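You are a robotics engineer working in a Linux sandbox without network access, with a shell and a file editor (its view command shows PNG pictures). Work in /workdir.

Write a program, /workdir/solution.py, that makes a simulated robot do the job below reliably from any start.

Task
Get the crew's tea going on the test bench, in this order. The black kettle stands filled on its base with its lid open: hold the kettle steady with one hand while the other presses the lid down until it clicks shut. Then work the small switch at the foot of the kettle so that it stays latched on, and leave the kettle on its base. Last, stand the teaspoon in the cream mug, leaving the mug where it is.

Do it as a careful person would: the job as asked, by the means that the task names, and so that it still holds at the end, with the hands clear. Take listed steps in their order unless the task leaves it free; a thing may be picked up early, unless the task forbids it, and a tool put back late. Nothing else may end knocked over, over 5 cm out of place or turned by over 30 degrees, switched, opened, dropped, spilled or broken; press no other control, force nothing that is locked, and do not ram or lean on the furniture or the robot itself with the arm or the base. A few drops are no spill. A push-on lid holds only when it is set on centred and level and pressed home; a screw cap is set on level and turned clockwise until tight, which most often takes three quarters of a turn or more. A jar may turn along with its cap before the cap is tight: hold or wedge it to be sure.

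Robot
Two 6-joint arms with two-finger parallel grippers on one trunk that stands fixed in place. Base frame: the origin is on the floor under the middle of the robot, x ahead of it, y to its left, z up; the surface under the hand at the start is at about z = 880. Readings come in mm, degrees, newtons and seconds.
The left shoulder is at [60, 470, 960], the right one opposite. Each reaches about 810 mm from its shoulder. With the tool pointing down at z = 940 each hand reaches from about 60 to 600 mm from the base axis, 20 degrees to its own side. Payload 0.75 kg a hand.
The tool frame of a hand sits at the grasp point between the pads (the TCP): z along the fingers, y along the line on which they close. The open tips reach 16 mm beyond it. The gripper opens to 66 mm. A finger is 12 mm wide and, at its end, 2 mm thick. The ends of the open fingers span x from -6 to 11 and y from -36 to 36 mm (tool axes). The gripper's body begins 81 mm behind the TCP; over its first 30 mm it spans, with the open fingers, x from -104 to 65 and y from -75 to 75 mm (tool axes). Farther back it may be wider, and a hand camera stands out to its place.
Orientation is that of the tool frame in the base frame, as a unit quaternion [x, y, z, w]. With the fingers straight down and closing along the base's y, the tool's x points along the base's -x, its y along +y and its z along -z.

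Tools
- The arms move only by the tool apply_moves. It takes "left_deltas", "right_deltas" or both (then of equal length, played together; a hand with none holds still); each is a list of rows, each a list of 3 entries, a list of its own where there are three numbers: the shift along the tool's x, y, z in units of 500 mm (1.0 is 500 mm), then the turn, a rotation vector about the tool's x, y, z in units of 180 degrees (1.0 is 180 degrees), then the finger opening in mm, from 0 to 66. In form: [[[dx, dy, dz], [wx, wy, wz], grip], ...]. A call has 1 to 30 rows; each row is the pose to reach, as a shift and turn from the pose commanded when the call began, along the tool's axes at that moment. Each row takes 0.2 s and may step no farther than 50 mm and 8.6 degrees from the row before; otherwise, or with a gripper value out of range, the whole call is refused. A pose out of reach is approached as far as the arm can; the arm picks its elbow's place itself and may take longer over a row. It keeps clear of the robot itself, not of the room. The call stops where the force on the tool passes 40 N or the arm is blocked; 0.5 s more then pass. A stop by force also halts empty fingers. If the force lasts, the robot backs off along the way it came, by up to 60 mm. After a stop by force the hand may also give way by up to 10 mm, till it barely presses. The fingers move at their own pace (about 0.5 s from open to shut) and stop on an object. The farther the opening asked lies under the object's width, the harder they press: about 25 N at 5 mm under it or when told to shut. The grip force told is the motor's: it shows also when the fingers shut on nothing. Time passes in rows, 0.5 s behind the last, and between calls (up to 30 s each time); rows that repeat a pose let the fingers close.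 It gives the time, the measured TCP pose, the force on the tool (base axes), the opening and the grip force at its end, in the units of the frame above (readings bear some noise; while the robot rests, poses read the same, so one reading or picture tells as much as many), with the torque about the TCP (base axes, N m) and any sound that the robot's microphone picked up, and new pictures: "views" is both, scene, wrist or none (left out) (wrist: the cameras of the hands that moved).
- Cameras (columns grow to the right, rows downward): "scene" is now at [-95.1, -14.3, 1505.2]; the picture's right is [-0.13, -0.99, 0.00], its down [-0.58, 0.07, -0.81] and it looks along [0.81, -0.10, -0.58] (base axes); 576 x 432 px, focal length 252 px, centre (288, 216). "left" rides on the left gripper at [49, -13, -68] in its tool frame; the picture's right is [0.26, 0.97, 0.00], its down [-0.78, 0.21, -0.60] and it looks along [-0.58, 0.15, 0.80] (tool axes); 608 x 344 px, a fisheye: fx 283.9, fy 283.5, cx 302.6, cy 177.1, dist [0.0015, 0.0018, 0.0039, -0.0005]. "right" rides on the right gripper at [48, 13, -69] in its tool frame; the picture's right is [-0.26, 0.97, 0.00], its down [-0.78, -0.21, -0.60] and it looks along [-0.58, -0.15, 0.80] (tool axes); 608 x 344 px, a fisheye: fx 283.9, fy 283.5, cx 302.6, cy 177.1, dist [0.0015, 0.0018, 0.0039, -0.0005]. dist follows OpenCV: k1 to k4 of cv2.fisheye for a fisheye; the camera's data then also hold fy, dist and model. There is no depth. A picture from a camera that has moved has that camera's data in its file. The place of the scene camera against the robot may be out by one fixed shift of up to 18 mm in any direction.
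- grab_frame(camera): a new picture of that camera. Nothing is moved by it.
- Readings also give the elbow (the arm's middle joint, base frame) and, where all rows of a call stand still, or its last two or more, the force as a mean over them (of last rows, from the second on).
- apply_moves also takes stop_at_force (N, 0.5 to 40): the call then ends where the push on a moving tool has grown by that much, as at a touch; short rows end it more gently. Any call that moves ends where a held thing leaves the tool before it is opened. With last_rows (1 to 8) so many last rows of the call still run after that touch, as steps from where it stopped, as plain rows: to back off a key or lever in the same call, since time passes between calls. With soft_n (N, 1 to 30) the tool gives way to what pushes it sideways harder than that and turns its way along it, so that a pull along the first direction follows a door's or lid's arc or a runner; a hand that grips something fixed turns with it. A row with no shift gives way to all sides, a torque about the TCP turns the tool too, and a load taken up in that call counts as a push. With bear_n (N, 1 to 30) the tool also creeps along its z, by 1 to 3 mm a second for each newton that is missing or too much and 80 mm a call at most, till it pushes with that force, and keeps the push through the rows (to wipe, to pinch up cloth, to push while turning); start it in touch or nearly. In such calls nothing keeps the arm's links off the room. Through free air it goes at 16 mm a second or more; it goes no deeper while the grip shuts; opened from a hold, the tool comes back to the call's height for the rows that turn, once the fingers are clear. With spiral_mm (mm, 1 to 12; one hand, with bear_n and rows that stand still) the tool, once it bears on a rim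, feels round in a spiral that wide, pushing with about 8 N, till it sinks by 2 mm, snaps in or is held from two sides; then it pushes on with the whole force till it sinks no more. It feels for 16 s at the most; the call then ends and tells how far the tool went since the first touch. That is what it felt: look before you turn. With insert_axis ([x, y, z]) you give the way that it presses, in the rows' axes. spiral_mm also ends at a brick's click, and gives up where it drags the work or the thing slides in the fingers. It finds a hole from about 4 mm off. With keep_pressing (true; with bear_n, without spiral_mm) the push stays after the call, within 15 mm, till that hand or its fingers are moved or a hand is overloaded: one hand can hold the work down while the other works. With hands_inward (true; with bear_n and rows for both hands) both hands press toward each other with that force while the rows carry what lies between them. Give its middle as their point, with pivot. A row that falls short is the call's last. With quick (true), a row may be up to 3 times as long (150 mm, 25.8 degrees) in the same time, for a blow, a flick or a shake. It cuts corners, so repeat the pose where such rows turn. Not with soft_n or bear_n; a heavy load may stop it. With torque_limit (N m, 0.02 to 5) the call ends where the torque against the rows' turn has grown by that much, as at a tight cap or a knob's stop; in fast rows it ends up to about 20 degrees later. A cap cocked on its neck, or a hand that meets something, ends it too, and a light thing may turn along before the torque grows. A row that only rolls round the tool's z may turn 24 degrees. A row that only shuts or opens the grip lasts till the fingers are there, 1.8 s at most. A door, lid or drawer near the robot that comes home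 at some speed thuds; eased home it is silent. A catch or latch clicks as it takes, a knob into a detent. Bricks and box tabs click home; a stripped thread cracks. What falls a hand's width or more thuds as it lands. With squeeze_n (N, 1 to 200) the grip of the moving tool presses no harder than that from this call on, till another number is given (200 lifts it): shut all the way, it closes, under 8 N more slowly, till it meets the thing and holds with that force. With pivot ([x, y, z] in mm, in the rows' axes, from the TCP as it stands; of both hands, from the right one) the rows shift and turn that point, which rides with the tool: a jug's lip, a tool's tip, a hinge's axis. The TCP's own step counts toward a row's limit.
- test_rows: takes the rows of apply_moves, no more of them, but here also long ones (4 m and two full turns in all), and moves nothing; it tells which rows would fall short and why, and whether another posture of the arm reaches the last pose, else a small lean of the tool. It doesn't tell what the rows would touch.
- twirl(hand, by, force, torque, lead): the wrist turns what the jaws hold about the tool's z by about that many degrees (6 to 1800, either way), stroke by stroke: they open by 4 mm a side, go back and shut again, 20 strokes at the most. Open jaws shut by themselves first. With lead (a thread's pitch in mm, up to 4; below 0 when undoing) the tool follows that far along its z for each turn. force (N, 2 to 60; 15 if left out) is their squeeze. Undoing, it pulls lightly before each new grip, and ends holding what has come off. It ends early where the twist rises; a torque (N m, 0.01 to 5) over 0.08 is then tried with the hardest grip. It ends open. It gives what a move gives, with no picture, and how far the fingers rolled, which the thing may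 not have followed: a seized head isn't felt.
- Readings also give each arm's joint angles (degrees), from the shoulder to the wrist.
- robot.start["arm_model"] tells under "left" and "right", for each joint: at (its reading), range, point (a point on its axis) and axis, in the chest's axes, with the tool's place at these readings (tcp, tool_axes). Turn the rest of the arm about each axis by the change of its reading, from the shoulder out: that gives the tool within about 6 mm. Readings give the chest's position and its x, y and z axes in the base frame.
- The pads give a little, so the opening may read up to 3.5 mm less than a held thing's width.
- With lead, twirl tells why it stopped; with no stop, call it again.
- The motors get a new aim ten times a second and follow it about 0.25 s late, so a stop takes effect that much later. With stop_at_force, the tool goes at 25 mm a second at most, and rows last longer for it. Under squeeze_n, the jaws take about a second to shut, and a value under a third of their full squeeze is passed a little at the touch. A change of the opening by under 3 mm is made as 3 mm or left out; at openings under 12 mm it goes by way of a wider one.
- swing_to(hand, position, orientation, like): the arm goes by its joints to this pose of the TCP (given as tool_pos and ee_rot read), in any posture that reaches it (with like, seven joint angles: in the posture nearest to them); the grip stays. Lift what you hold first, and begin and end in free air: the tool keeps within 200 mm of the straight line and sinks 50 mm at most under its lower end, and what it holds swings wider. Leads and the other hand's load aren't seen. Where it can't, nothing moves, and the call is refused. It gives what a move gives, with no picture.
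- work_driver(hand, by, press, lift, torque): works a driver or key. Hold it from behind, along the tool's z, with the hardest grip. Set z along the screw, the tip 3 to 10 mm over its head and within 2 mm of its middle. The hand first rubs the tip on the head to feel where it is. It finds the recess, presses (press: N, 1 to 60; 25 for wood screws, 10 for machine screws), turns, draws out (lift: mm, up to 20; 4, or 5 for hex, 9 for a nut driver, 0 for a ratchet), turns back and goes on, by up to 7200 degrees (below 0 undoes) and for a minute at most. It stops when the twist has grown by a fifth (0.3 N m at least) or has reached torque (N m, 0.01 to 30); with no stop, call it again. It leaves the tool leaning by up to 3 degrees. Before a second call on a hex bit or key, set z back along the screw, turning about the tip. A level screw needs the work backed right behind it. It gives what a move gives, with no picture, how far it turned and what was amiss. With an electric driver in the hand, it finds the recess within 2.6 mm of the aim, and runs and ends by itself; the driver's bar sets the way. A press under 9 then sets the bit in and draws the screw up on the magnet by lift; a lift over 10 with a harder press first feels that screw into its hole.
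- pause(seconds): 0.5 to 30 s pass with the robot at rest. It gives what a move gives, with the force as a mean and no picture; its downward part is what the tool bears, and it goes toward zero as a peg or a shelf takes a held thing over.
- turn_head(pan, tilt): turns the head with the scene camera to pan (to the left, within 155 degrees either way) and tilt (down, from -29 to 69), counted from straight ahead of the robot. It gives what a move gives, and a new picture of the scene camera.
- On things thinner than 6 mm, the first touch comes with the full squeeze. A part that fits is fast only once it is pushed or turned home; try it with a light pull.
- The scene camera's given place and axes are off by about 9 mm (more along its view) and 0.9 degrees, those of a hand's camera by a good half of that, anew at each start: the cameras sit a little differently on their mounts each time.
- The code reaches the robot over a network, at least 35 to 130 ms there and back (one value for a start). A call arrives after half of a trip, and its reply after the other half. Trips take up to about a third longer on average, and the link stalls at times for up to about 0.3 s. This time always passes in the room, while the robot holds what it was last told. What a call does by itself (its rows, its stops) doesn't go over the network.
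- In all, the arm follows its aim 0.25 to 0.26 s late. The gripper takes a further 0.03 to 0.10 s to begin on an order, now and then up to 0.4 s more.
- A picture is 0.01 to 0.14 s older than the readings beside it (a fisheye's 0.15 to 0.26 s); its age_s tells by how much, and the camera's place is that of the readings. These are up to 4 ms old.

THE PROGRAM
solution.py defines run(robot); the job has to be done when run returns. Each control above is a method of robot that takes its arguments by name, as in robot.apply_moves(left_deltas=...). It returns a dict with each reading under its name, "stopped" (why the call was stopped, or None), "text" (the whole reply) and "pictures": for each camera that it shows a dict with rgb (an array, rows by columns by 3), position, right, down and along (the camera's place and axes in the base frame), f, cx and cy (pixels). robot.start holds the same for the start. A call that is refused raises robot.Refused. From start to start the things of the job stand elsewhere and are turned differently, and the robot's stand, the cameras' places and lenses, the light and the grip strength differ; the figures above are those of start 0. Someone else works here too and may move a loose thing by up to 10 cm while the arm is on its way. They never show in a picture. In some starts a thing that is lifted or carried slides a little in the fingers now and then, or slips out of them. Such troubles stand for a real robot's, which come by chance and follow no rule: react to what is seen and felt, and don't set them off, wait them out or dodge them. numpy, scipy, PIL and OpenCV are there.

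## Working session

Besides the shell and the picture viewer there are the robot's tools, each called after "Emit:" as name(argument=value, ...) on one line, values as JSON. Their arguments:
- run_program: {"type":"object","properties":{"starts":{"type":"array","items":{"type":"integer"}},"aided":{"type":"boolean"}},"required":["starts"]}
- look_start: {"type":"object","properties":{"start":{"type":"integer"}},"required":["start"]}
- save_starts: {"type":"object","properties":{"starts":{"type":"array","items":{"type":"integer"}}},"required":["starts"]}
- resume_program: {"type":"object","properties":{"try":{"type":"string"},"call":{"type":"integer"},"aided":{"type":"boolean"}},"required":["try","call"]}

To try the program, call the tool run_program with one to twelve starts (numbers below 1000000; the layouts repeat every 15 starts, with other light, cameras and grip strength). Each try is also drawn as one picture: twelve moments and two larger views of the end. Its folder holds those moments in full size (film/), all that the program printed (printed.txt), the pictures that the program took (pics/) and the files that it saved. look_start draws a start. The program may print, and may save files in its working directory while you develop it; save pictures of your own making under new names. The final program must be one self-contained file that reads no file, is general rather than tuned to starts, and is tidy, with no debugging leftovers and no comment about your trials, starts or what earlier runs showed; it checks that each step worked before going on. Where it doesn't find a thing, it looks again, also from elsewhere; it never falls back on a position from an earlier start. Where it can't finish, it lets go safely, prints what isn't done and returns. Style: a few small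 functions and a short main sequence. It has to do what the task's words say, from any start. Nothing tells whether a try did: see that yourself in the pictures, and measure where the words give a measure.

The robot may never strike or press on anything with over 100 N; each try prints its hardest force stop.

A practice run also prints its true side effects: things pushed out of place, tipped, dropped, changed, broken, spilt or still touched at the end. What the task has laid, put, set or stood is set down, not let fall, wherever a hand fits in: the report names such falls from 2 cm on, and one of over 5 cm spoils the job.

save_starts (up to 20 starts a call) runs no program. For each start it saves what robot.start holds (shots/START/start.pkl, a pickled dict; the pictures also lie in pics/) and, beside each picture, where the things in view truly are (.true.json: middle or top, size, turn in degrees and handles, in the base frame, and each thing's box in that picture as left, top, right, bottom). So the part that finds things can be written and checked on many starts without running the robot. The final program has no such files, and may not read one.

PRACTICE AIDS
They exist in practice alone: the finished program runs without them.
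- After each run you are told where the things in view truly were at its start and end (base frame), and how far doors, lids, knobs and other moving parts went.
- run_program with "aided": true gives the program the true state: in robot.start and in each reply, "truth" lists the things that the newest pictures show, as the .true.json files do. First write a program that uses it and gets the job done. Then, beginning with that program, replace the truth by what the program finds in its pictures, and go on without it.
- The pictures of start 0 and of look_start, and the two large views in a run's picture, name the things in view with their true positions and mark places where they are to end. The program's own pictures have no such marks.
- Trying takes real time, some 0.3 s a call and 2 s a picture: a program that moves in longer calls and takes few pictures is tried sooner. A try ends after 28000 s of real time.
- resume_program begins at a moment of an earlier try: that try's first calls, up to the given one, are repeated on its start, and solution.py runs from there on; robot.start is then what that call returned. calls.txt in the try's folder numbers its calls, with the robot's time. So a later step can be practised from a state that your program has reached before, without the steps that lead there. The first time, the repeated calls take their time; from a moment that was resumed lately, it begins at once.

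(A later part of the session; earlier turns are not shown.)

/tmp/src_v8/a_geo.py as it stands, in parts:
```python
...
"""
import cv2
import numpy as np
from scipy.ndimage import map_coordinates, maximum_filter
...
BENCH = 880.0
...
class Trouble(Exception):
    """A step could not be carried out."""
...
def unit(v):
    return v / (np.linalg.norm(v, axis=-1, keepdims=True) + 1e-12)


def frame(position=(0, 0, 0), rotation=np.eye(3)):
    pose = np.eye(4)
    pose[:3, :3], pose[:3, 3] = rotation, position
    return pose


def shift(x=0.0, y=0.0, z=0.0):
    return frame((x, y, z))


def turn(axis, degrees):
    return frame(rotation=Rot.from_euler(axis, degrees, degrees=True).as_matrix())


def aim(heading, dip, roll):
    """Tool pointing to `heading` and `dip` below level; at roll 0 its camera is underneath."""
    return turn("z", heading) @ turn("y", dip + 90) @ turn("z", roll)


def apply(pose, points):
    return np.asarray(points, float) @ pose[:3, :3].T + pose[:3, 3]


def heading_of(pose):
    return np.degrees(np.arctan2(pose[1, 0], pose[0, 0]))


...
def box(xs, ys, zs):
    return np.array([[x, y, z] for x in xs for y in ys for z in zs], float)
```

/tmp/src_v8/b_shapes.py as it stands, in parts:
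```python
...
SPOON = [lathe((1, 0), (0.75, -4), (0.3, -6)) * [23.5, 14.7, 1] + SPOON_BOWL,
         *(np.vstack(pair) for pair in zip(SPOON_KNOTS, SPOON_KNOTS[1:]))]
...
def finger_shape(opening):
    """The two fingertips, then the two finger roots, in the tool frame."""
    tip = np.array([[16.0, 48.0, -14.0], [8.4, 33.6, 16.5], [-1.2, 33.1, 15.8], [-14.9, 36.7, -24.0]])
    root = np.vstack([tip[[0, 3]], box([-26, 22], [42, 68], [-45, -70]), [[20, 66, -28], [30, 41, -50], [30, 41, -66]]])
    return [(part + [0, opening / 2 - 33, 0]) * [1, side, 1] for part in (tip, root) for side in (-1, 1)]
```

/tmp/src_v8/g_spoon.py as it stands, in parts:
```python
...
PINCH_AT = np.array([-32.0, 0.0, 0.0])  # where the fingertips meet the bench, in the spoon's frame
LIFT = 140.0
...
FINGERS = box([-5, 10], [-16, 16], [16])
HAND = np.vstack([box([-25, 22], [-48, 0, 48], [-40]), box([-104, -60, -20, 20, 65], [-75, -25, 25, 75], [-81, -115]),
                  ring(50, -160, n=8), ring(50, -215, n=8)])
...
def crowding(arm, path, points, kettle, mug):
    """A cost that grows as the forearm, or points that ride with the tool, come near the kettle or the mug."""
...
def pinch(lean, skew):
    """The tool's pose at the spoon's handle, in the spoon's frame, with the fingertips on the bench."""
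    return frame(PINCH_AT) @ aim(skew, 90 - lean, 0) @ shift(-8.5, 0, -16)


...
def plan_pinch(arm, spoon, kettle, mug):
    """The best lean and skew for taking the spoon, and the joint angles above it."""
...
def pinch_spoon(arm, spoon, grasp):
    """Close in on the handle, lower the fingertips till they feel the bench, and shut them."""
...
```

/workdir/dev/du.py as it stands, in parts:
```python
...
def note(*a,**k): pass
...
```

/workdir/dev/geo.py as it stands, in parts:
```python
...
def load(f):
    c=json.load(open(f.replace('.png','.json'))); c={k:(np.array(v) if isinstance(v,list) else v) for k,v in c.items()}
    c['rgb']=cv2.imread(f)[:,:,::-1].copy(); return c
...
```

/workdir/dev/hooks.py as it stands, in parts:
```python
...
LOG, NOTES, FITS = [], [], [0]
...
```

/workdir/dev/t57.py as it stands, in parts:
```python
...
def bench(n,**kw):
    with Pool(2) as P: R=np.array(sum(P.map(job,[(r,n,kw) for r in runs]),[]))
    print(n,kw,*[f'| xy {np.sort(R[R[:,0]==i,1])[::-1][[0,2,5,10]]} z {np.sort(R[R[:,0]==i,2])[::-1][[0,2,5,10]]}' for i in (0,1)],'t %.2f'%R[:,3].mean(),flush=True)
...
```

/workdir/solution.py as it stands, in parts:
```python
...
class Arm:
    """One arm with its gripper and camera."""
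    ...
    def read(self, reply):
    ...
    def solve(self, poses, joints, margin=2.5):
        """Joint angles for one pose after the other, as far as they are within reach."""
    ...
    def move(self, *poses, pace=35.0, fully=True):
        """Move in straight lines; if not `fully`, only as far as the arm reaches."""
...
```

View /workdir/runs/048_start9/film.png

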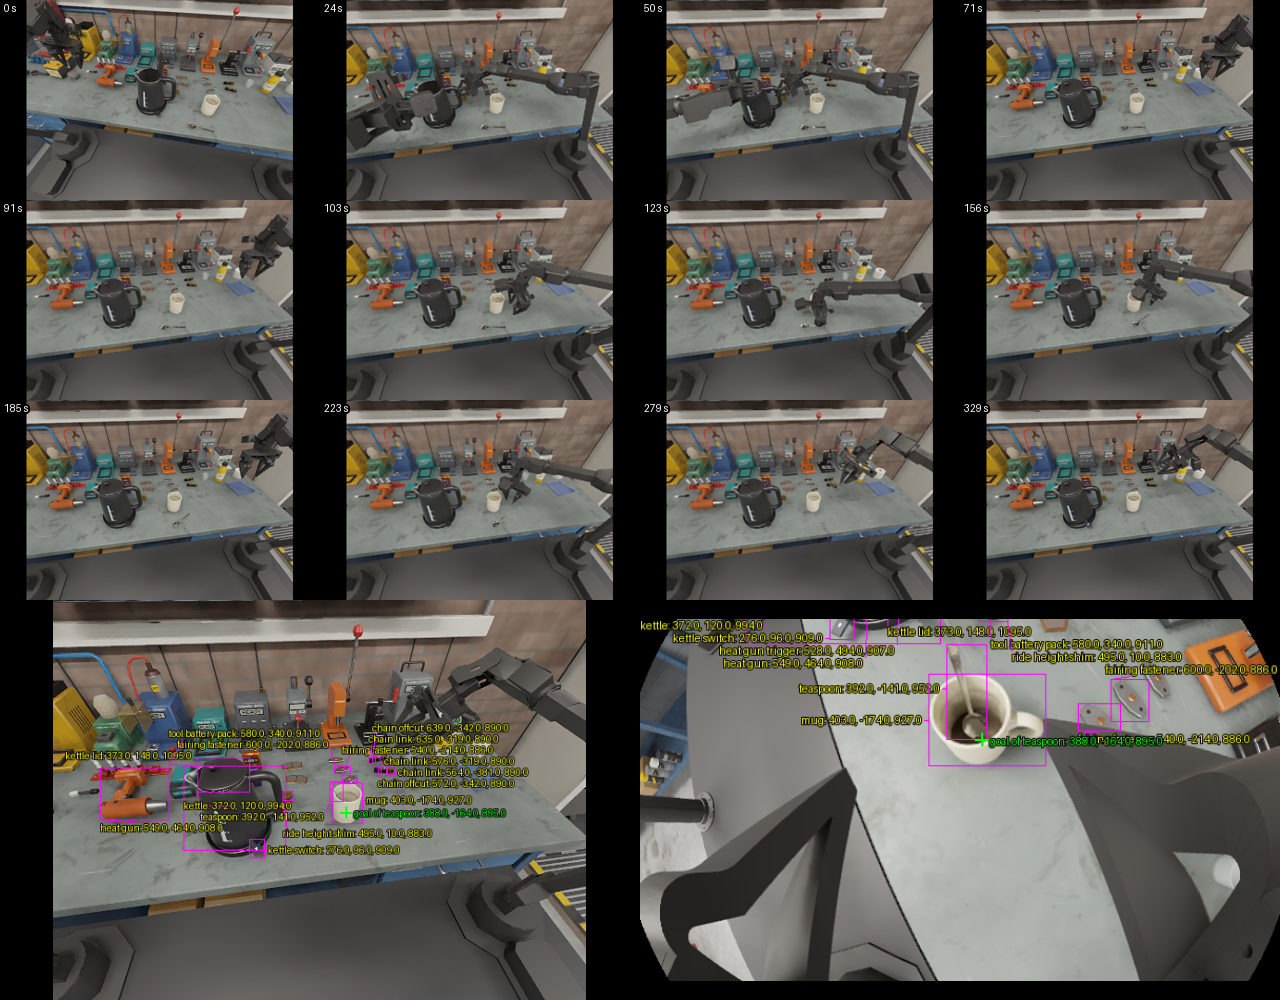

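```bash
cd /workdir; grep -v '^ [0-9]* -\?[0-9]* -\?100 ' runs/048_start9/notes.txt | grep -v 'mv l' | cut -c1-150 | awk '/FAULT/{f=1} f' | head -130
```

```text
FAULT mug [ 5.8 89.8]
survey spoon [ 252. -134.  880.] 84 0.80
FAULT spoon [75.5 49. ]
pinch 37 0
  rough 0.29 [260.8  -5.2 880. ]
TROUBLE the hand's camera does not show the spoon
   mv r t 84.80 [ 307.8 -286.1 1086.7] err [-1.  -0.4  1.4] 0.60 f [ 0.4  2.7 -7.6] w 66.00 q [ 15. -22. 115.  35.  75. -74.]
   mv r t 86.20 [ 309.5 -285.8 1149.5] err [ 1.7  0.3 -0.5] 0.40 f [-8.5 -1.8 -9.3] w 66.00 q [ 16. -21. 102.  34.  85. -67.]
survey kettle [374.8 154.6 893.1] 0 0.98
survey mug [ 382.7 -184.1  883.3] 0 1.00
survey spoon [ 252. -136.  880.] 84 0.81
pinch 10 0
  rough 0.74 [ 242.7 -153.8  880. ]
fit 6 r [ 248.2 -125.8  878.7] [-0.8  0.4 83.6] moved at tcp [ 1.  -1.6 -0.1] 0.89
  end 0
   mv r t 105.30 [ 245.6 -161.   951.6] err [1.4 0.6 0.2] 0.30 f [2.3 1.3 6.7] w 66.00 q [ 56.  -2. 114.   5.  59. -30.]
fit 7 r [ 244.7 -130.2  880.7] [-0.  -0.  82.2] moved at tcp [-4.4 -4.3  0.7] 0.77
  end 1
   mv r t 107.20 [ 241.2 -156.   910.5] err [-0.  -0.7  0.3] 0.20 f [1.2 0.9 7.1] w 38.00 q [ 58.   2. 118.   6.  51. -28.]
fit 8 r [ 244.5 -128.1  879.4] [-3.2  0.8 82.1] moved at tcp [-1.1  2.5  0.5] 0.78
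  end 1
   mv r t 108.80 [ 240.3 -152.7  902.2] err [-0.7  0.6 -1. ] 0.30 f [ 0.8 -1.3  5.5] w 24.00 q [ 58.   4. 118.   5.  50. -27.]
   mv r t 109.80 [ 240.5 -152.9  900. ] err [-0.5  0.4  0.8] 0.20 f [0.5 3.5 6.5] w 24.00 q [ 58.   4. 118.   5.  49. -27.]
   mv r t 111.00 [ 241.2 -152.8  899.6] err [0.2 0.5 4.4] 0.30 f [-2.4 -0.1 21.3] w 23.20 q [ 58.   4. 118.   5.  49. -27.]
   mv r t 112.00 [ 241.1 -152.8  899.6] err [0.1 0.5 2.4] 0.40 f [-5.2 -4.6 10.4] w 23.20 q [ 58.   4. 118.   5.  49. -27.]
  !! right 115.20 None stopped in row 6 (right hand): the held thing left the tool; the commanded pose is now the measured one
AGAIN the right hand was stopped: stopped in row 6 (right hand): the held thing left the tool; the commanded pose is now the measured one
   mv r t 117.50 [ 242.8 -172.7 1014.6] err [-0.1  0.1 -0.8] 0.30 f [ 0.9  0.  -8.3] w 38.00 q [ 56.  -7. 107.   5.  71. -29.]
pinch 0 0
  rough 0.71 [ 246.6 -157.3  880. ]
fit 9 r [ 252.2 -130.5  880.1] [ 0.4  0.7 79.1] moved at tcp [ 1.5 -4.3  0.3] 0.78
  end 0
   mv r t 122.90 [ 246.1 -152.7  950.4] err [-1.7  0.9 -0.6] 0.50 f [1.1 0.2 6.1] w 66.00 q [ 60.   5. 105.   0.  70. -20.]
fit 10 r [ 250.2 -132.   880.3] [ 0.4  0.8 78.8] moved at tcp [-1.1 -1.3  0.4] 0.74
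  end 1
   mv r t 124.80 [ 244.9 -155.6  908.2] err [-1.  -1.6 -0.8] 0.30 f [0.7 1.8 5.4] w 38.00 q [ 60.   8. 110.  -0.  62. -20.]
fit 11 r [ 250.5 -132.6  879.2] [-0.5  1.5 77.8] moved at tcp [ 0.1 -0.9 -0.2] 0.74
  end 1
   mv r t 126.20 [ 246.9 -154.6  901.8] err [ 1.1 -0.  -0.2] 0.20 f [0.6 1.7 6.5] w 24.00 q [ 59.   9. 110.   0.  61. -19.]
   mv r t 127.30 [ 245.5 -154.3  898.7] err [-0.3  0.3  0.7] 0.40 f [1.8 1.9 6.1] w 24.00 q [ 60.   9. 111.   0.  61. -18.]
   mv r t 128.50 [ 245.7 -154.5  897.9] err [-0.1  0.1  3.9] 0.40 f [ 1.1  3.7 20.1] w 23.60 q [ 60.   9. 111.  -0.  60. -18.]
   mv r t 129.50 [ 245.9 -154.6  898. ] err [ 0.1 -0.   2. ] 0.40 f [0.7 0.8 8.2] w 24.00 q [ 60.   9. 111.  -0.  60. -18.]
  !! right 133.90 None stopped in row 12 (right hand): the held thing left the tool; the commanded pose is now the measured one
AGAIN the right hand was stopped: stopped in row 12 (right hand): the held thing left the tool; the commanded pose is now the measured one
   mv r t 135.90 [ 246.7 -152.3 1014.8] err [-1.1  1.3 -1.2] 0.20 f [0.5 1.3 7. ] w 38.00 q [ 60.   2.  96.  -0.  82. -20.]
pinch 0 0
  rough 0.66 [ 304.1 -215.   880. ]
fit 12 r [ 285.7 -187.8  880.9] [ -0.4  -0.  126.3] moved at tcp [-2.  -0.6  0.7] 0.99
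  end 0
AGAIN moved 66.33 47.20
pinch 0 0
  rough 0.68 [ 307.4 -211.   880. ]
fit 13 r [ 288.2 -187.1  881.3] [  1.7  -0.5 126.8] moved at tcp [ 2.7 -4.6  0.2] 0.93
  end 0
   mv r t 145.30 [ 300.  -207.   951.6] err [-2.3 -1.1  0.6] 0.20 f [0.2 0.4 9.1] w 65.60 q [ 48.   3. 107.   0.  70. -79.]
fit 14 r [ 285.8 -188.7  881.7] [  3.2  -1.2 127. ] moved at tcp [-0.1 -4.2  0.5] 0.87
  end 1
   mv r t 147.20 [ 301.4 -205.3  908.7] err [ 2.   1.4 -0.3] 0.10 f [1.7 0.5 5.5] w 37.60 q [ 48.   7. 112.   0.  62. -80.]
fit 15 r [ 288.3 -191.8  879.3] [ -0.8   0.5 126.2] moved at tcp [ 2.7 -3.7 -0.4] 0.84
  end 1
   mv r t 148.90 [ 302.4 -205.7  904.1] err [0.8 4.2 2.1] 1.10 f [ 4.9  7.9 11.6] w 23.60 q [ 47.   7. 112.  -0.  60. -80.]
   mv r t 150.30 [ 303.2 -205.3  902.9] err [1.6 4.6 4.9] 1.60 f [ 3.8 12.4 16.4] w 23.60 q [ 47.   7. 113.  -0.  59. -80.]
   mv r t 151.20 [ 303.5 -205.1  902.7] err [1.9 4.8 6.7] 1.80 f [-1.1  3.1  9.3] w 23.60 q [ 47.   7. 113.   0.  59. -80.]
  !! right 153.70 None stopped in row 3 (right hand): the held thing left the tool; the commanded pose is now the measured one
AGAIN the right hand was stopped: stopped in row 3 (right hand): the held thing left the tool; the commanded pose is now the measured one
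   mv r t 156.50 [ 301.6 -205.9 1015.5] err [-0.7 -0.  -0.5] 0.30 f [-1.4 -2.  -7.7] w 38.00 q [ 48.   0.  98.  -0.  81. -79.]
pinch 0 0
  rough 0.68 [ 302.2 -212.8  880. ]
fit 16 r [ 287.  -187.2  882.1] [  1.9  -1.  119.8] moved at tcp [ 3.4 -6.6  0.5] 0.93
  end 0
   mv r t 161.90 [ 297.5 -208.5  950.8] err [-1.2 -1.  -0.2] 0.30 f [2.  0.6 6.1] w 66.00 q [ 48.   3. 108.   0.  69. -72.]
fit 17 r [ 284.6 -188.5  881.8] [  2.3  -2.2 119.9] moved at tcp [-1.5 -4.4  0.7] 0.87
  end 1
   mv r t 163.80 [ 297.  -206.6  909. ] err [1.2 1.4 0. ] 0.30 f [1.7 1.  6. ] w 38.00 q [ 48.   6. 113.  -0.  61. -72.]
fit 18 r [ 282.8 -187.7  881.8] [  3.3  -1.1 119.6] moved at tcp [-0.4 -1.3  0.6] 0.77
  end 1
   mv r t 165.40 [ 296.6 -206.7  904.1] err [2.7 0.6 2.1] 0.50 f [2.1 0.3 9.8] w 24.00 q [ 48.   6. 113.  -0.  60. -71.]
   mv r t 166.60 [ 295.6 -204.8  903.6] err [1.7 2.5 5.6] 0.80 f [ 4.9  4.7 17.9] w 24.00 q [ 48.   6. 114.  -0.  60. -71.]
   mv r t 167.60 [ 295.8 -204.6  903.5] err [1.9 2.7 7.5] 1.00 f [ 0.4 -2.2  8. ] w 24.00 q [ 48.   6. 114.  -0.  59. -71.]
  !! right 170.70 None stopped in row 6 (right hand): the held thing left the tool; the commanded pose is now the measured one
AGAIN the right hand was stopped: stopped in row 6 (right hand): the held thing left the tool; the commanded pose is now the measured one
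   mv r t 173.00 [ 299.  -207.4 1014.3] err [ 0.3  0.1 -1.7] 0.40 f [ 0.4 -0.1 -8.7] w 38.00 q [ 48.   0.  99.  -0.  81. -72.]
TROUBLE the spoon could not be picked up
   mv r t 175.90 [ 299.5 -207.4 1115.1] err [ 0.3 -0.4  0.1] 0.30 f [ -8.1 -10.5 -11.4] w 66.00 q [ 48.   0.  79.  -0. 101. -72.]
   mv r t 177.10 [ 299.5 -207.7 1148.7] err [ 0.  -0.3 -1.3] 0.10 f [ -8.1 -10.5 -11.7] w 66.00 q [ 48.   2.  71.  -0. 108. -72.]
survey kettle [375.  154.6 892.9] 0 0.99
survey mug [ 396.9 -172.1  883.3] 0 0.97
survey spoon [ 296. -198.  880.] 120 0.72
pinch 30 0
  rough 0.67 [ 310.  -221.7  880. ]
fit 19 r [ 292.8 -192.5  880.9] [  0.9   0.7 119.9] moved at tcp [ 0.8  1.6 -0.1] 0.90
  end -1
   mv r t 197.40 [ 321.9 -245.4  946.6] err [-1.4  0.1  0.9] 0.50 f [ 2.2 -0.5  5.5] w 66.00 q [  24.    3.  114.   32.   70. -109.]
fit 20 r [ 288.9 -192.9  880.8] [  1.9   1.  119.8] moved at tcp [-2.4  0.3 -0.1] 0.84
  end 0
   mv r t 199.30 [ 306.4 -221.2  911.8] err [1.3 0.  0.7] 0.20 f [3.5 0.4 6.3] w 38.00 q [  29.    6.  118.   35.   62. -110.]
fit 21 r [ 290.6 -195.3  878. ] [ -3.1   1.3 118. ] moved at tcp [-0.1 -1.7 -0.5] 0.89
  end 1
   mv r t 200.90 [ 306.7 -220.9  905.4] err [1.2 2.3 1.3] 0.80 f [ 4.3  2.1 11.1] w 24.00 q [  29.    6.  120.   36.   59. -110.]
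   mv r t 202.10 [ 307.6 -220.5  904.3] err [2.1 2.7 4.2] 1.40 f [ 5.8  2.6 14.7] w 24.00 q [  29.    6.  120.   36.   58. -111.]
   mv r t 203.10 [ 307.8 -220.3  904.3] err [2.3 2.9 6.2] 1.60 f [ 4.9  1.  10. ] w 24.00 q [  29.    6.  120.   36.   58. -111.]
width 0.00
AGAIN the spoon is not between the fingers
   mv r t 207.00 [ 338.2 -275.4 1000.9] err [-1.2 -1.7 -1.1] 1.10 f [-0.6  2.1 -9.5] w 38.00 q [  18.   -0.  107.   29.   81. -107.]
pinch 10 0
  rough 0.71 [ 309.2 -211.9  880. ]
fit 22 r [ 292.6 -187.5  882.3] [  1.7  -0.8 124.6] moved at tcp [ 4.6 -5.3  0.1] 0.93
  end 0
   mv r t 212.60 [ 311.7 -217.   952.3] err [-1.3  0.1  0.9] 0.30 f [ 1.  -0.9  8.7] w 65.60 q [ 39.   2. 109.  11.  68. -89.]
fit 23 r [ 288.3 -187.5  881.7] [  2.7  -1.5 124.9] moved at tcp [-2.4 -2.6  0.1] 0.85
  end 1
   mv r t 214.50 [ 302.9 -209.4  909.2] err [ 0.1 -1.  -1. ] 0.40 f [2.1 0.8 6.5] w 37.60 q [ 41.   6. 113.  11.  61. -89.]
fit 24 r [ 286.9 -188.   882.1] [  2.7  -1.8 124.7] moved at tcp [-0.2 -2.4  0.8] 0.86
  end 1
   mv r t 216.00 [ 304.5 -206.5  906.5] err [3.1 2.3 3.3] 1.10 f [ 5.   1.  14.5] w 24.00 q [ 42.   6. 114.  11.  58. -89.]
   mv r t 217.30 [ 304.6 -206.7  905.8] err [3.2 2.1 6.6] 1.60 f [ 4.4  2.5 19.5] w 24.00 q [ 42.   6. 114.  12.  58. -89.]
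   mv r t 218.30 [ 304.7 -206.9  905.8] err [3.3 1.9 8.6] 1.70 f [ 4.2  1.8 11.1] w 24.00 q [ 42.   6. 115.  11.  58. -89.]
width 0.00
AGAIN the spoon is not between the fingers
   mv r t 223.10 [ 317.  -226.8 1011.4] err [-2.4 -0.4 -4. ] 0.90 f [ 0.6  0.7 -8.4] w 38.00 q [ 38.  -0. 100.   9.  80. -88.]
pinch 37 0
  rough 0.61 [ 312.5 -216.   880. ]
fit 25 r [ 295.1 -191.8  881.8] [  0.9  -0.2 124.2] moved at tcp [ 2.2 -3.2 -0. ] 0.86
  end 0
   mv r t 228.50 [ 332.9 -246.3  942.7] err [-0.4  1.7  0.9] 0.20 f [ 2.7 -0.5  6.2] w 66.00 q [  20.    8.  111.   37.   75. -119.]
fit 26 r [ 290.7 -191.8  881.2] [  1.3   0.1 124.5] moved at tcp [-3.1 -0.3  0.2] 0.83
  end 0
   mv r t 230.30 [ 310.4 -222.   910.8] err [ 0.  -1.5 -0.1] 0.40 f [ 3.2 -0.2  6.1] w 38.00 q [  25.    9.  116.   40.   67. -119.]
fit 27 r [ 291.7 -193.   877. ] [ -4.9   1.7 122.9] moved at tcp [-1.4  0.1 -0.4] 0.92
  end 1
```

```bash
cd /workdir; cat dev/swung.py; ls shots | tr '\n' ' '; echo; head -30 dev/t65.py; grep -n 'dbg' src/g_spoon.py | cut -c1-170; python3 - <<'E'
import json,glob
f=glob.glob('/workdir/shots/1/pics/*scene.true.json')[0]
d=json.load(open(f))
d=d if isinstance(d,list) else d.get('things',d)
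for t in d:
    if t['name'] in('mug','teaspoon','kettle'): print(t)
E
```

```text
def _run(robot):
    now = robot.start
    robot.start = pickle.load(open("/workdir/shots/149/start.pkl", "rb"))
    left, right = Arm(robot, "left"), Arm(robot, "right")
    r = robot.pause(seconds=0.5)
    left.read(r); right.read(r)
    right.opening = 0
    right.load = np.linalg.inv(pinch(10, 0)); right.taken_from = right.joints
    right.move(shift(z=75) @ right.pose, pace=20)
    survey = Survey(robot, left, right)
    survey.places = {"kettle": shift(372, 100, BENCH), "mug": shift(365, -290, BENCH)}
    print(attempt(stand_spoon, survey, right))
_ml = measure_load
def measure_load(arm, view):
    _ml(arm, view)
    return arm.load
0 1 10 11 12 13 14 149 15 16 17 18 19 2 20 21 22 23 24 25 26 27 28 29 3 30 31 32 33 34 35 36 37 38 39 4 40 41 42 43 44 45 46 47 48 49 5 50 500 501 502 503 504 505 506 507 508 509 51 510 511 512 513 514 515 516 517 518 519 52 520 521 522 523 524 525 526 527 528 529 53 530 531 532 533 534 535 536 537 538 539 54 6 7 8 9 
from t12 import *
import glob
def sighted(run):
    L=pickle.load(open(f'/workdir/runs/{run}/log.pkl','rb')); N=open(f'/workdir/runs/{run}/notes.txt').read().split('\n')
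    i=[k for k,l in enumerate(N) if l.startswith('load')][-1]
    k=int([l for l in N[:i] if l.startswith('fit')][-1].split()[1]); lean=int([l for l in N if l.startswith('pinch')][-1].split()[1])
    e=[e for e in L if e.get('fit')==k][0]
    v=View(e['lens'],e['camera'],e['tool'][:3,3],[apply(e['tool'],p) for p in finger_shape(e['width'])])
    return v,e,np.linalg.inv(pinch(lean,0)),N[i]
if __name__=='__main__':
    ims=[]
    for d in sorted(glob.glob('/workdir/runs/03[23]_start*'))+sorted(glob.glob('/workdir/runs/042_start*')):
        run=d.split('/')[-1]; v,e,load,txt=sighted(run); v.hiders=[]
        im=show(v,SPOON[:1],e['tool']@load,sc=2)[200:688,570:780].copy()
        cv2.putText(im,run[9:]+txt[4:],(2,16),0,.55,(0,0,255),2); ims.append(im)
    mont(ims,8,sc=.9)
64:                note("", lean, skew, roll, round(plans[-1][0]), loud=False)  #dbg
84:    note("standing plans", sorted((round(p[0]), p[1]) for p in plans)[:4])  #dbg
99:    notefit(LASTARM[0], view, SPOON, guess, spoon, match)  #dbg
102:    note("  end", handle_end(view, image, spoon))  #dbg
111:    note("  rough", float(match), apply(rough, PINCH_AT))  #dbg
123:    peek(arm, "low")  #dbg
131:    notemove(arm, pose)  #dbg
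132:    peek(arm, "touched")  #dbg
134:        note("width", arm.width)  #dbg
141:    peek(arm, "pinched")  #dbg
143:    peek(arm, "lifted")  #dbg
154:        note("FLAT", float(match(1)), float(match(-1)))  #dbg
162:        note("pinch", lean, skew)  #dbg
168:            note("AGAIN moved", distance, angle)  #dbg
177:            note("AGAIN", trouble)  #dbg
213:    note("load", float(score), [l is load for l in loads].index(True) - 15)  #dbg
219:    notefit(LASTARM[0], view, MUG, guess, mug, match)  #dbg
239:    note("below", int(np.isfinite(seen).sum()), float(np.sum(seen > 0.07) / max(1, np.isfinite(seen).sum())))  #dbg
249:    note("shows", float(np.median(lines.max(1))))  #dbg
269:        peek(arm, "sighted")  #dbg
273:        peek(arm, "over mug")  #dbg
287:    peek(arm, "in mug")  #dbg
290:    peek(arm, "released")  #dbg
293:    peek(arm, "end")  #dbg
{'name': 'kettle', 'centre': [420.0, 69.0, 994.0], 'size': [219.0, 156.0, 196.0], 'yaw': -90.0, 'tilt': 0, 'foot_top_z': [896.0, 1092.0], 'handles': [[420.0, -25.0, 1009.0]], 'box': [169, 192, 262, 278]}
{'name': 'teaspoon', 'centre': [293.0, -183.0, 887.0], 'size': [140.0, 29.0, 14.0], 'yaw': 59.0, 'tilt': 0, 'foot_top_z': [880.0, 894.0], 'handles': [[283.0, -200.0, 887.0]], 'box': [297, 267, 345, 286]}
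{'name': 'mug', 'centre': [441.0, -138.0, 927.0], 'size': [116.0, 78.0, 95.0], 'yaw': -68.0, 'tilt': 0, 'foot_top_z': [880.0, 975.0], 'handles': [[461.0, -187.0, 935.0]], 'box': [275, 215, 310, 254]}
```

```bash
cd /workdir; sed -n 28,72p src/g_spoon.py; sed -n 156,182p src/g_spoon.py; head -20 dev/t12.py; cat dev/lib0.py | head -30
```

```text
    return cost


def pinch(lean, skew):
    """The tool's pose at the spoon's handle, in the spoon's frame, with the fingertips on the bench."""
    return frame(PINCH_AT) @ aim(skew, 90 - lean, 0) @ shift(-8.5, 0, -16)


def swung(aside, down):
    """The spoon, in its own frame, swung about the pinch."""
    return frame(PINCH_AT) @ turn("z", aside) @ turn("y", down) @ frame(-PINCH_AT)


def standing(heading, load):
    """The tool's pose, in the mug's frame, that stands the spoon on the mug's floor."""
    spoon = turn("z", heading + 180) @ shift(10, 0, MUG_FLOOR + 4) @ turn("y", 78) @ frame(-SPOON_TIP)
    return spoon @ np.linalg.inv(load)


def sighting(heading, load):
    """A pose much like that one, from which the mug shows above the fingers and beside the spoon."""
    dip = np.degrees(np.arcsin(-standing(heading, load)[2, 2]))
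    return shift(z=MUG_HEIGHT) @ aim(heading, min(dip + 22, 60), 180) @ shift(20, -45, -160)


def plan_pinch(arm, spoon, kettle, mug):
    """The best lean and skew for taking the spoon, and the joint angles above it."""
    plans = []
    for lean in (10, 20, 0, 30, 37):
        for skew, roll in ((0, 100), (0, -100), (14, 100), (-14, -100), (14, -100), (-14, 100)):
            pose = spoon @ pinch(lean, skew)
            poses = [pose @ shift(20, 0, -150), pose @ shift(z=-60), pose, shift(z=LIFT) @ pose]
            path = arm.solve(poses, arm.home + [45, 30, 0, 0, -30, roll], margin=8)
            if len(path) == len(poses) and min(joints[4] for joints in path) > 12:
                cost = crowding(arm, path, np.vstack([FINGERS, HAND]), kettle, mug)
                plans.append((cost + (lean - 14) ** 2 / 10 + 20 * abs(skew), lean, skew, path[0]))
                note("", lean, skew, roll, round(plans[-1][0]), loud=False)  #dbg
    if not plans:
        raise Trouble("the spoon lies out of reach")
    return min(plans, key=lambda plan: plan[0])[1:]


def plan_standing(arm, kettle, mug):
    """The best heading for standing the spoon in the mug, and the joint angles from which to see the mug."""
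    plans, points = [], np.vstack([FINGERS, HAND, apply(arm.load, SPOON_TIP)])

def take_spoon(arm, spoon, kettle, mug):
    """Pick the spoon up, anew if it is moved, missed or lost."""
    arm.back_off()
    for _ in range(5):
        lean, skew, above = plan_pinch(arm, spoon, kettle, mug)
        note("pinch", lean, skew)  #dbg
        arm.opening = OPEN
        arm.follow(arched(arm.joints, above))
        planned, spoon = spoon, search_spoon(arm, spoon)
        distance, angle = gap(planned, spoon)
        if distance > 45 or angle > 15:
            note("AGAIN moved", distance, angle)  #dbg
            continue
        try:
            pinch_spoon(arm, spoon, pinch(lean, skew))
            return lift_spoon(arm, np.linalg.inv(pinch(lean, 0)))
        except Trouble as trouble:
            if arm.load is not None:
                raise
            print(trouble)
            note("AGAIN", trouble)  #dbg
            arm.grip(38)
            arm.move(spoon @ pinch(lean, skew) @ shift(z=-120), fully=False)
    raise Trouble("the spoon could not be picked up")


from du import *
def fits(run):
    L=pickle.load(open(f'/workdir/runs/{run}/log.pkl','rb'))
    out={}
    for e in L:
        if 'fit' in e:
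            v=View(e['lens'],e['camera'],e['tool'][:3,3],[apply(e['tool'],p) for p in finger_shape(e['width'])]); out[e['fit']]=(v,e)
    return out
if __name__=='__main__':
    ims=[]
    for run,k in (('012_start3',7),('011_start12',4)):
        F=fits(run); print(F.keys()); v,e=F[k]
        ims.append(show(v,kettle_shape(82),e['pose'],sc=3)[:450,200:1400])
    mont(ims,1)
import numpy as np, cv2, pickle
from scipy.spatial.transform import Rotation as Rot
np.set_printoptions(precision=1,suppress=True,linewidth=200)
def rz(a): return Rot.from_euler('z',a,degrees=True).as_matrix()
def aim(yaw,pitch,roll=0):
    return rz(yaw)@Rot.from_euler('y',pitch-90,degrees=True).as_matrix()@np.diag([-1.,1,-1])@rz(roll)
LOG=[]
class Arm:
    def __init__(s,robot,side):
        s.robot,s.side=robot,side; s.read(robot.start); s.cp,s.cR=s.p.copy(),s.R.copy(); s.grip=s.width if s.width<60 else 66
    def read(s,r):
        s.last=r
        s.p=np.array(r[s.side+'_tool_pos']); s.R=Rot.from_quat(r[s.side+'_ee_rot']).as_matrix()
        s.f=np.array(r[s.side+'_contact_force']); s.width=r[s.side+'_grip_width']; s.q=np.array(r[s.side+'_joint angles'])
        LOG.append(r)
    def show(s,tag):
        r=s.last
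        print(f"{tag} t={r['clock']} {s.side} p={s.p} p-cmd={s.p-s.cp} rot={np.degrees(Rot.from_matrix(s.R@s.cR.T).as_rotvec())} f={s.f} w={s.width} q={s.q} stop={r['stopped']}",
              {k:v for k,v in r.items() if 'sound' in k or 'hear' in k})
    def go(s,poses,grip=None,step=30,turn=6,tag='',**kw):
        if grip is not None: s.grip=grip
        dense=[];p0,R0=s.cp,s.cR
        for p,R in poses:
            p=np.array(p,float); w=Rot.from_matrix(R0.T@R).as_rotvec()
            n=max(1,int(np.ceil(max(np.linalg.norm(p-p0)/step,np.degrees(np.linalg.norm(w))/turn))))
            dense+=[(p0+(p-p0)*k/n,R0@Rot.from_rotvec(w*k/n).as_matrix()) for k in range(1,n+1)]
            p0,R0=p,R
        views=kw.pop('views',None)
        while dense:
            ch,dense=dense[:25],dense[25:]
```

```bash
cd /workdir; python3 - <<'E'
import re
p='src/g_spoon.py'; s=open(p).read()
s=s.replace('''def pinch(lean, skew):
    """The tool's pose at the spoon's handle, in the spoon's frame, with the fingertips on the bench."""
    return frame(PINCH_AT) @ aim(skew, 90 - lean, 0) @ shift(-8.5, 0, -16)
''','''def pinch(lean, skew=0, cant=0):
    """The tool's pose at the spoon's handle, in the spoon's frame, with the fingertips on the bench."""
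    return frame(PINCH_AT) @ turn("x", cant) @ aim(skew, 90 - lean, 0) @ shift(-8.5, 0, -16)
''')
a=s.index('def plan_pinch'); b=s.index('def plan_standing')
s=s[:a]+'''def plan_pinch(arm, spoon, kettle, mug):
    """The best lean, skew and cant for taking the spoon, and the joint angles above it."""
    least, plan = np.inf, None
    for skew, cant, lean, roll in product((0, 14, -14), (0, 14, -14), (10, 20, 0, 30, 37), (100, -100)):
        cost = (lean - 14) ** 2 / 10 + 20 * abs(skew) + 8 * abs(cant)
        if cost >= least:
            continue
        pose = spoon @ pinch(lean, skew, cant)
        poses = [pose @ shift(20, 0, -150), pose @ shift(z=-60), pose, shift(z=LIFT) @ pose]
        path = arm.solve(poses, arm.home + [45, 30, 0, 0, -30, roll], margin=8)
        if len(path) == len(poses) and min(joints[4] for joints in path) > 12:
            cost += crowding(arm, path, np.vstack([FINGERS, HAND]), kettle, mug)
            if cost < least:
                least, plan = cost, ((lean, skew, cant), path[0])
    if plan is None:
        raise Trouble("the spoon lies out of reach")
    note("pinch cost", round(least))  #dbg
    return plan


'''+s[b:]
s=s.replace('lean, skew, above = plan_pinch(arm, spoon, kettle, mug)','angles, above = plan_pinch(arm, spoon, kettle, mug)')
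s=s.replace('note("pinch", lean, skew)  #dbg','note("pinch", *angles)  #dbg')
s=s.replace('pinch_spoon(arm, spoon, pinch(lean, skew))','pinch_spoon(arm, spoon, pinch(*angles))')
s=s.replace('np.linalg.inv(pinch(lean, 0))','np.linalg.inv(pinch(angles[0]))')
s=s.replace('arm.move(spoon @ pinch(lean, skew) @ shift(z=-120), fully=False)','arm.move(spoon @ pinch(*angles) @ shift(z=-120), fully=False)')
open(p,'w').write(s)
p='src/a_geo.py'; s=open(p).read()
s=s.replace('import cv2\n','from itertools import product\n\nimport cv2\n',1)
open(p,'w').write(s)
E
dev/build.sh; cat dev/du.py | head -30
cat > dev/t66.py <<'E'
import sys,json,glob,pickle,time; sys.path.insert(0,'/workdir')
import solution as S, importlib.util
from solution import *
sp=importlib.util.spec_from_file_location('old','/tmp/final_v8.py'); O=importlib.util.module_from_spec(sp); sp.loader.exec_module(O)
class R: pass
def world(n):
    r=R(); r.start=pickle.load(open(f'/workdir/shots/{n}/start.pkl','rb'))
    d=json.load(open(glob.glob(f'/workdir/shots/{n}/pics/*scene.true.json')[0])); d=d if isinstance(d,list) else d['things']
    T={t['name']:t for t in d}
    k=T['kettle']['centre']; kettle=shift(k[0],k[1]+31,BENCH)
    m=T['mug']; h=unit(np.array(m['handles'][0][:2])-m['centre'][:2]); mug=shift(*(np.array(m['centre'][:2])-19*h),BENCH)@turn('z',np.degrees(np.arctan2(h[1],h[0])))
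    s=T['teaspoon']; h=np.array(s['centre'][:2])-s['handles'][0][:2]; spoon=shift(*s['centre'][:2],BENCH)@turn('z',np.degrees(np.arctan2(h[1],h[0])))
    return r,kettle,mug,spoon
S.camera_offset=lambda *a:np.zeros(3)
if __name__=='__main__':
  for n in range(15):
    r,kettle,mug,spoon=world(n); arm=Arm(r,'right')
    t=time.process_time(); o=O.plan_pinch(arm,spoon,kettle,mug); t1=time.process_time(); a=plan_pinch(arm,spoon,kettle,mug)
    print(n,o[:2],round(t1-t,2),a[0],round(time.process_time()-t1,2),NOTES[-1],'d mug',round(np.linalg.norm(apply(spoon,PINCH_AT)-mug[:3,3])))
E
cd dev; python3 t66.py
```

```text
1091 solution.py
import sys,pickle,json,glob,re,time
for f in sorted(glob.glob('/workdir/src/[a-y]_*.py')): exec(compile(open(f).read(),f,'exec'))
from mont import mont
np.set_printoptions(precision=1,suppress=True,linewidth=200)
def loadpic(f):
    c=json.load(open(f.replace('.png','.json'))); c={k:(np.array(v) if isinstance(v,list) else v) for k,v in c.items()}
    c['rgb']=cv2.imread(f)[:,:,::-1].copy(); return c
def shot(n):
    d=pickle.load(open(f'/workdir/shots/{n}/start.pkl','rb'))
    T={t['name']:t for t in json.load(open(glob.glob(f'/workdir/shots/{n}/pics/*scene.true.json')[0]))['things']}
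    return d,T
def mugc(t):
    a=np.radians(t['yaw']); return np.array(t['centre'])-[19*np.cos(a),19*np.sin(a),47]
def show(view,shape,pose,sc=1,g=.65,col=(0,255,0),im=None):
    if im is None: im=cv2.resize(((view.lens['rgb'][:,:,::-1]/255.)**g*255).astype('uint8'),None,fx=sc,fy=sc,interpolation=cv2.INTER_CUBIC)
    u,v=view.pixels(outline(view,shape,pose,step=.015/sc)[0]-view.eye)
    for a,b in zip(u,v):
        if np.isfinite(a): cv2.circle(im,(int((a+.5)*sc),int((b+.5)*sc)),1 if sc>=1 else 0,col,-1)
    return im
def note(*a,**k): pass
logreply=notemove=notefit=peek=note
class Fake:
    def __init__(s,n): s.start=shot(n)[0]
0 (10, 0) 0.16 (10, 0, 0) 0.04 pinch cost 40 d mug 158
1 (20, 0) 0.15 (20, 0, 0) 0.01 pinch cost 4 d mug 181
2 (10, 0) 0.16 (10, 0, 0) 0.0 pinch cost 2 d mug 187
3 (10, 0) 0.18 (10, 0, 0) 0.0 pinch cost 2 d mug 217
4 (0, 0) 0.19 (0, 0, 0) 0.11 pinch cost 119 d mug 132
5 (10, 0) 0.14 (10, 0, 0) 0.02 pinch cost 9 d mug 179
6 (0, 0) 0.11 (0, 0, 0) 0.04 pinch cost 74 d mug 173
7 (0, 0) 0.2 (0, 0, 0) 0.2 pinch cost 182 d mug 175
8 (0, 0) 0.19 (0, 0, 0) 0.06 pinch cost 74 d mug 162
9 (10, 0) 0.12 (10, 0, 0) 0.04 pinch cost 107 d mug 129
10 (37, 0) 0.11 (37, 0, 0) 0.04 pinch cost 70 d mug 199
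11 (20, 0) 0.11 (20, 0, 0) 0.01 pinch cost 4 d mug 221
12 (10, 0) 0.15 (10, 0, 0) 0.0 pinch cost 2 d mug 248
13 (0, 0) 0.18 (0, 0, 0) 0.06 pinch cost 95 d mug 175
14 (10, 0) 0.11 (10, 0, 0) 0.1 pinch cost 145 d mug 143
```

```bash
cd /workdir/dev; cat > t67.py <<'E'
from t66 import *
def dense(part):
    return np.vstack([np.linspace(a,b,6) for i,a in enumerate(part) for b in part[i+1:]])
BODY=box(np.linspace(-104,65,12),np.linspace(-75,75,11),[-81,-110])
def true_clear(P,kettle,mug):
    h=P[:,2]-BENCH; q=apply(np.linalg.inv(mug),P); r=np.hypot(q[:,0],q[:,1])
    c=np.maximum(r-39,h-95).min()
    c=min(c,np.max([abs(q[:,0]-55)-21,abs(q[:,1])-6,h-82],0).min())
    k=apply(np.linalg.inv(kettle),P); r=np.hypot(k[:,0],k[:,1])
    ck=min(np.maximum(r-90,h-25).min(),np.maximum(r-(80-h*.1),h-230).min(),np.max([abs(k[:,0])-11,abs(k[:,1]+100)-38,h-208,50-h],0).min())
    return c,ck
F24=np.vstack([dense(p) for p in finger_shape(24)]+[BODY]); F38=np.vstack([dense(p) for p in finger_shape(38)]+[BODY])
def room(pose,kettle,mug): return true_clear(np.vstack([apply(pose,F24),apply(shift(z=13)@pose,F38)]),kettle,mug)
def placements(n,count,rng,R=80):
    r,kettle,mug,spoon=world(n); out=[]
    while len(out)<count:
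        a=rng.uniform(0,6.28); d=R*np.sqrt(rng.uniform())
        s=shift(d*np.cos(a),d*np.sin(a))@spoon@turn('z',rng.uniform(-50,50))
        if min(true_clear(apply(s,np.vstack(SPOON)[::7]),kettle,mug))>2: out.append(s)
    return r,kettle,mug,out
if __name__=='__main__':
    rng=np.random.default_rng(0); res=[]
    for n in range(15):
        r,kettle,mug,P=placements(n,40,rng); arm=Arm(r,'right')
        for s in P:
            try: o=O.plan_pinch(arm,s,kettle,mug); co=room(s@O.pinch(*o[:2]),kettle,mug)
            except O.Trouble: co=(np.nan,)*2
            try: a=plan_pinch(arm,s,kettle,mug)[0]; cn=room(s@pinch(*a),kettle,mug)
            except Trouble: cn=(np.nan,)*2; a=(0,0,0)
            res.append([n,*co,*cn,*a])
    res=np.array(res); np.save('/tmp/res.npy',res)
    for nm,c in (('old',res[:,1:3]),('new',res[:,3:5])):
        print(nm,'unreach',np.isnan(c[:,0]).mean(),'mug<8,3,-3,-10',[round((c[:,0]<t).mean(),3) for t in (8,3,-3,-10)],'kettle',[round((c[:,1]<t).mean(),3) for t in (8,3,-3,-10)])
    print('cant used',(res[:,7]!=0).mean(),'skew',(res[:,6]!=0).mean())
E
time python3 t67.py
```

```text
old unreach 0.03666666666666667 mug<8,3,-3,-10 [np.float64(0.147), np.float64(0.122), np.float64(0.032), np.float64(0.005)] kettle [np.float64(0.09), np.float64(0.065), np.float64(0.035), np.float64(0.012)]
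new unreach 0.015 mug<8,3,-3,-10 [np.float64(0.08), np.float64(0.058), np.float64(0.017), np.float64(0.0)] kettle [np.float64(0.057), np.float64(0.042), np.float64(0.023), np.float64(0.007)]
cant used 0.245 skew 0.041666666666666664
real	2m34.505s
user	2m34.430s
sys	0m0.060s
```

```bash
cd /workdir/dev; cat > t68.py <<'E'
from t67 import *
res=np.load('/tmp/res.npy'); rng=np.random.default_rng(0); i=0
for n in range(15):
    r,kettle,mug,P=placements(n,40,rng); arm=Arm(r,'right')
    for s in P:
        x=res[i]; i+=1
        if not min(x[3:5])>0:
            best=[]
            for lean,cant,skew in product((-12,0,10,20,30,37,45),(0,14,-14,24,-24),(0,14,-14)):
                pose=s@pinch(lean,skew,cant); c=min(room(pose,kettle,mug))
                if c>5:
                    for roll in (100,-100):
                        poses = [pose @ shift(20, 0, -150), pose @ shift(z=-60), pose, shift(z=LIFT) @ pose]
                        path = arm.solve(poses, arm.home + [45, 30, 0, 0, -30, roll], margin=8)
                        if len(path)==4 and min(j[4] for j in path)>12: best.append((abs(cant)+abs(skew)+abs(lean-14)/2,lean,skew,cant,round(c))); break
            print(n,apply(s,PINCH_AT)[:2].round(),round(heading_of(s)),'old',x[1:3].round(),'new',x[3:5].round(),x[5:],'|',[b[1:] for b in sorted(best)[:2]])
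E
time python3 t68.py
```

```text
0 [416. -76.] -17 old [114. -11.] new [75. -6.] [37.  0. 14.] | [(0, 0, 24, 7), (37, 0, 24, 7)]
0 [385. -73.] -68 old [66. -9.] new [38. -7.] [ 0. 14. 14.] | [(0, 0, 24, 6), (-12, 0, 24, 6)]
0 [405. -48.] -65 old [nan nan] new [ 63. -11.] [ 0.  0. 14.] | []
0 [411. -60.] -35 old [126. -11.] new [ 83. -11.] [ 0.  0. 14.] | [(45, 14, 24, 7)]
4 [ 351. -207.] -80 old [ -1. 100.] new [ -1. 100.] [0. 0. 0.] | [(0, 0, 14, 11), (10, 0, 24, 14)]
4 [ 358. -187.] -51 old [-7. 58.] new [-2. 75.] [ 0.  0. 14.] | [(10, 0, 14, 5), (20, 0, 14, 6)]
7 [337. -18.] -138 old [nan nan] new [ 97. -10.] [  0. -14. -14.] | [(-12, 0, 0, 6), (-12, 0, 24, 5)]
7 [343. -21.] -158 old [nan nan] new [ 95. -11.] [  0. -14. -14.] | []
7 [347.  -3.] -132 old [nan nan] new [nan nan] [0. 0. 0.] | []
7 [368.   8.] -144 old [nan nan] new [nan nan] [0. 0. 0.] | []
7 [445. -70.] -148 old [nan nan] new [nan nan] [0. 0. 0.] | [(-12, 0, 0, 21), (-12, -14, 0, 18)]
7 [415. -40.] -128 old [nan nan] new [nan nan] [0. 0. 0.] | [(-12, 14, -14, 7), (-12, 14, -24, 8)]
7 [379.  -7.] -154 old [nan nan] new [102. -11.] [  0. -14. -14.] | []
7 [409. -30.] -141 old [nan nan] new [nan nan] [0. 0. 0.] | []
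7 [402. -48.] -123 old [nan nan] new [nan nan] [0. 0. 0.] | [(-12, 14, 0, 7), (-12, 14, -14, 7)]
7 [354. -28.] -158 old [nan nan] new [85. -7.] [  0.   0. -14.] | [(10, -14, -24, 5), (0, -14, -24, 6)]
7 [368. -79.] -132 old [52. -3.] new [52. -3.] [  0. -14.   0.] | [(-12, -14, 0, 9), (-12, 0, 24, 21)]
7 [467. -52.] -156 old [nan nan] new [nan nan] [0. 0. 0.] | [(-12, 0, 0, 13), (-12, 0, -14, 23)]
7 [362. -79.] -145 old [54. -2.] new [54. -2.] [0. 0. 0.] | [(-12, 0, 0, 12), (0, -14, 0, 6)]
7 [421.  -3.] -141 old [nan nan] new [nan nan] [0. 0. 0.] | []
7 [340.  -4.] -115 old [nan nan] new [nan nan] [0. 0. 0.] | [(-12, -14, 24, 5)]
7 [ 427. -162.] 162 old [-6. 68.] new [-6. 68.] [0. 0. 0.] | [(-12, 0, 14, 10), (-12, 14, 14, 9)]
8 [ 371. -151.] -81 old [ 2. -2.] new [17. -0.] [ 0.  0. 14.] | [(0, -14, 0, 8), (10, 0, 24, 14)]
8 [ 365. -224.] -134 old [-1. 65.] new [-6. 61.] [  0.   0. -14.] | [(-12, 0, -14, 9), (-12, 14, 0, 6)]
8 [ 400. -177.] -143 old [ 2. -2.] new [ 2. -2.] [  0. -14.   0.] | [(-12, -14, 0, 7), (-12, 0, 24, 23)]
8 [ 412. -160.] -146 old [ 2. -5.] new [ 2. -5.] [  0. -14.   0.] | [(-12, 0, 14, 6)]
8 [ 385. -136.] -95 old [ 2. -6.] new [ 2. -6.] [0. 0. 0.] | [(-12, 0, 24, 14), (-12, -14, 14, 9)]
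8 [ 375. -225.] -123 old [-5. 57.] new [-5. 57.] [0. 0. 0.] | [(-12, -14, 24, 22)]
8 [ 398. -216.] -122 old [-6. 45.] new [-6. 45.] [0. 0. 0.] | []
8 [ 371. -229.] -128 old [-3. 60.] new [-3. 60.] [0. 0. 0.] | [(-12, 0, 0, 7), (10, -14, 24, 11)]
9 [ 305. -172.] 119 old [-15.  49.] new [-10.  66.] [  0.   0. -14.] | [(-12, 14, 0, 6), (-12, 14, -14, 12)]
9 [ 309. -163.] 70 old [-17. 121.] new [ -8. 107.] [ 30.   0. -14.] | [(30, -14, -24, 8), (37, -14, -24, 8)]
10 [336. -68.] -8 old [76. -4.] new [43. -3.] [37.  0. 14.] | [(10, 0, 24, 5), (20, 0, 24, 8)]
10 [330. -16.] -35 old [ 73. -26.] new [106.  -9.] [30.  0. 14.] | [(45, 0, 24, 6), (37, 14, 24, 11)]
10 [326. -51.] -19 old [91. -5.] new [73. -9.] [37.  0. 14.] | [(45, 0, 14, 11), (45, 14, 0, 16)]
10 [321. -55.] -42 old [100.  -9.] new [94. -0.] [30.  0. 14.] | [(10, 0, 24, 8), (20, 0, 24, 11)]
13 [ 342. -100.] -64 old [ 2. -3.] new [14. -3.] [ 0.  0. 14.] | [(10, 0, 24, 10), (20, 0, 24, 9)]
14 [ 408. -222.] 109 old [-6. 58.] new [-6. 56.] [ 0.  0. 14.] | []
14 [366. -84.] 135 old [ 6. -5.] new [ 6. -5.] [37.  0.  0.] | [(45, 0, 0, 7), (20, 0, -24, 9)]
14 [ 422. -194.] 136 old [-3. 37.] new [-3. 37.] [10.  0.  0.] | [(45, 0, 0, 7), (37, -14, 14, 5)]
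14 [ 339. -100.] 109 old [14. -1.] new [14. -1.] [30.  0.  0.] | [(37, 0, 0, 7), (30, -14, 0, 9)]
14 [345. -96.] 108 old [19. -3.] new [19. -3.] [30.  0.  0.] | [(37, 0, 0, 12), (45, 0, 0, 6)]
14 [ 392. -180.] 126 old [2. 7.] new [-4. 39.] [20.  0. 14.] | [(-12, 14, 0, 8), (10, -14, 14, 8)]
14 [ 388. -188.] 127 old [ 1. 15.] new [-1. 23.] [10.  0. 14.] | [(0, 0, 14, 5), (-12, -14, 0, 7)]
14 [ 405. -124.] 121 old [-2. 12.] new [-2. 12.] [20.  0.  0.] | [(20, -14, 0, 6), (30, 0, 14, 7)]
14 [ 369. -202.] 69 old [-4. 32.] new [-4. 32.] [0. 0. 0.] | [(-12, 0, 0, 8), (-12, 0, -14, 8)]
real	0m9.791s
user	0m9.808s
sys	0m0.088s
```

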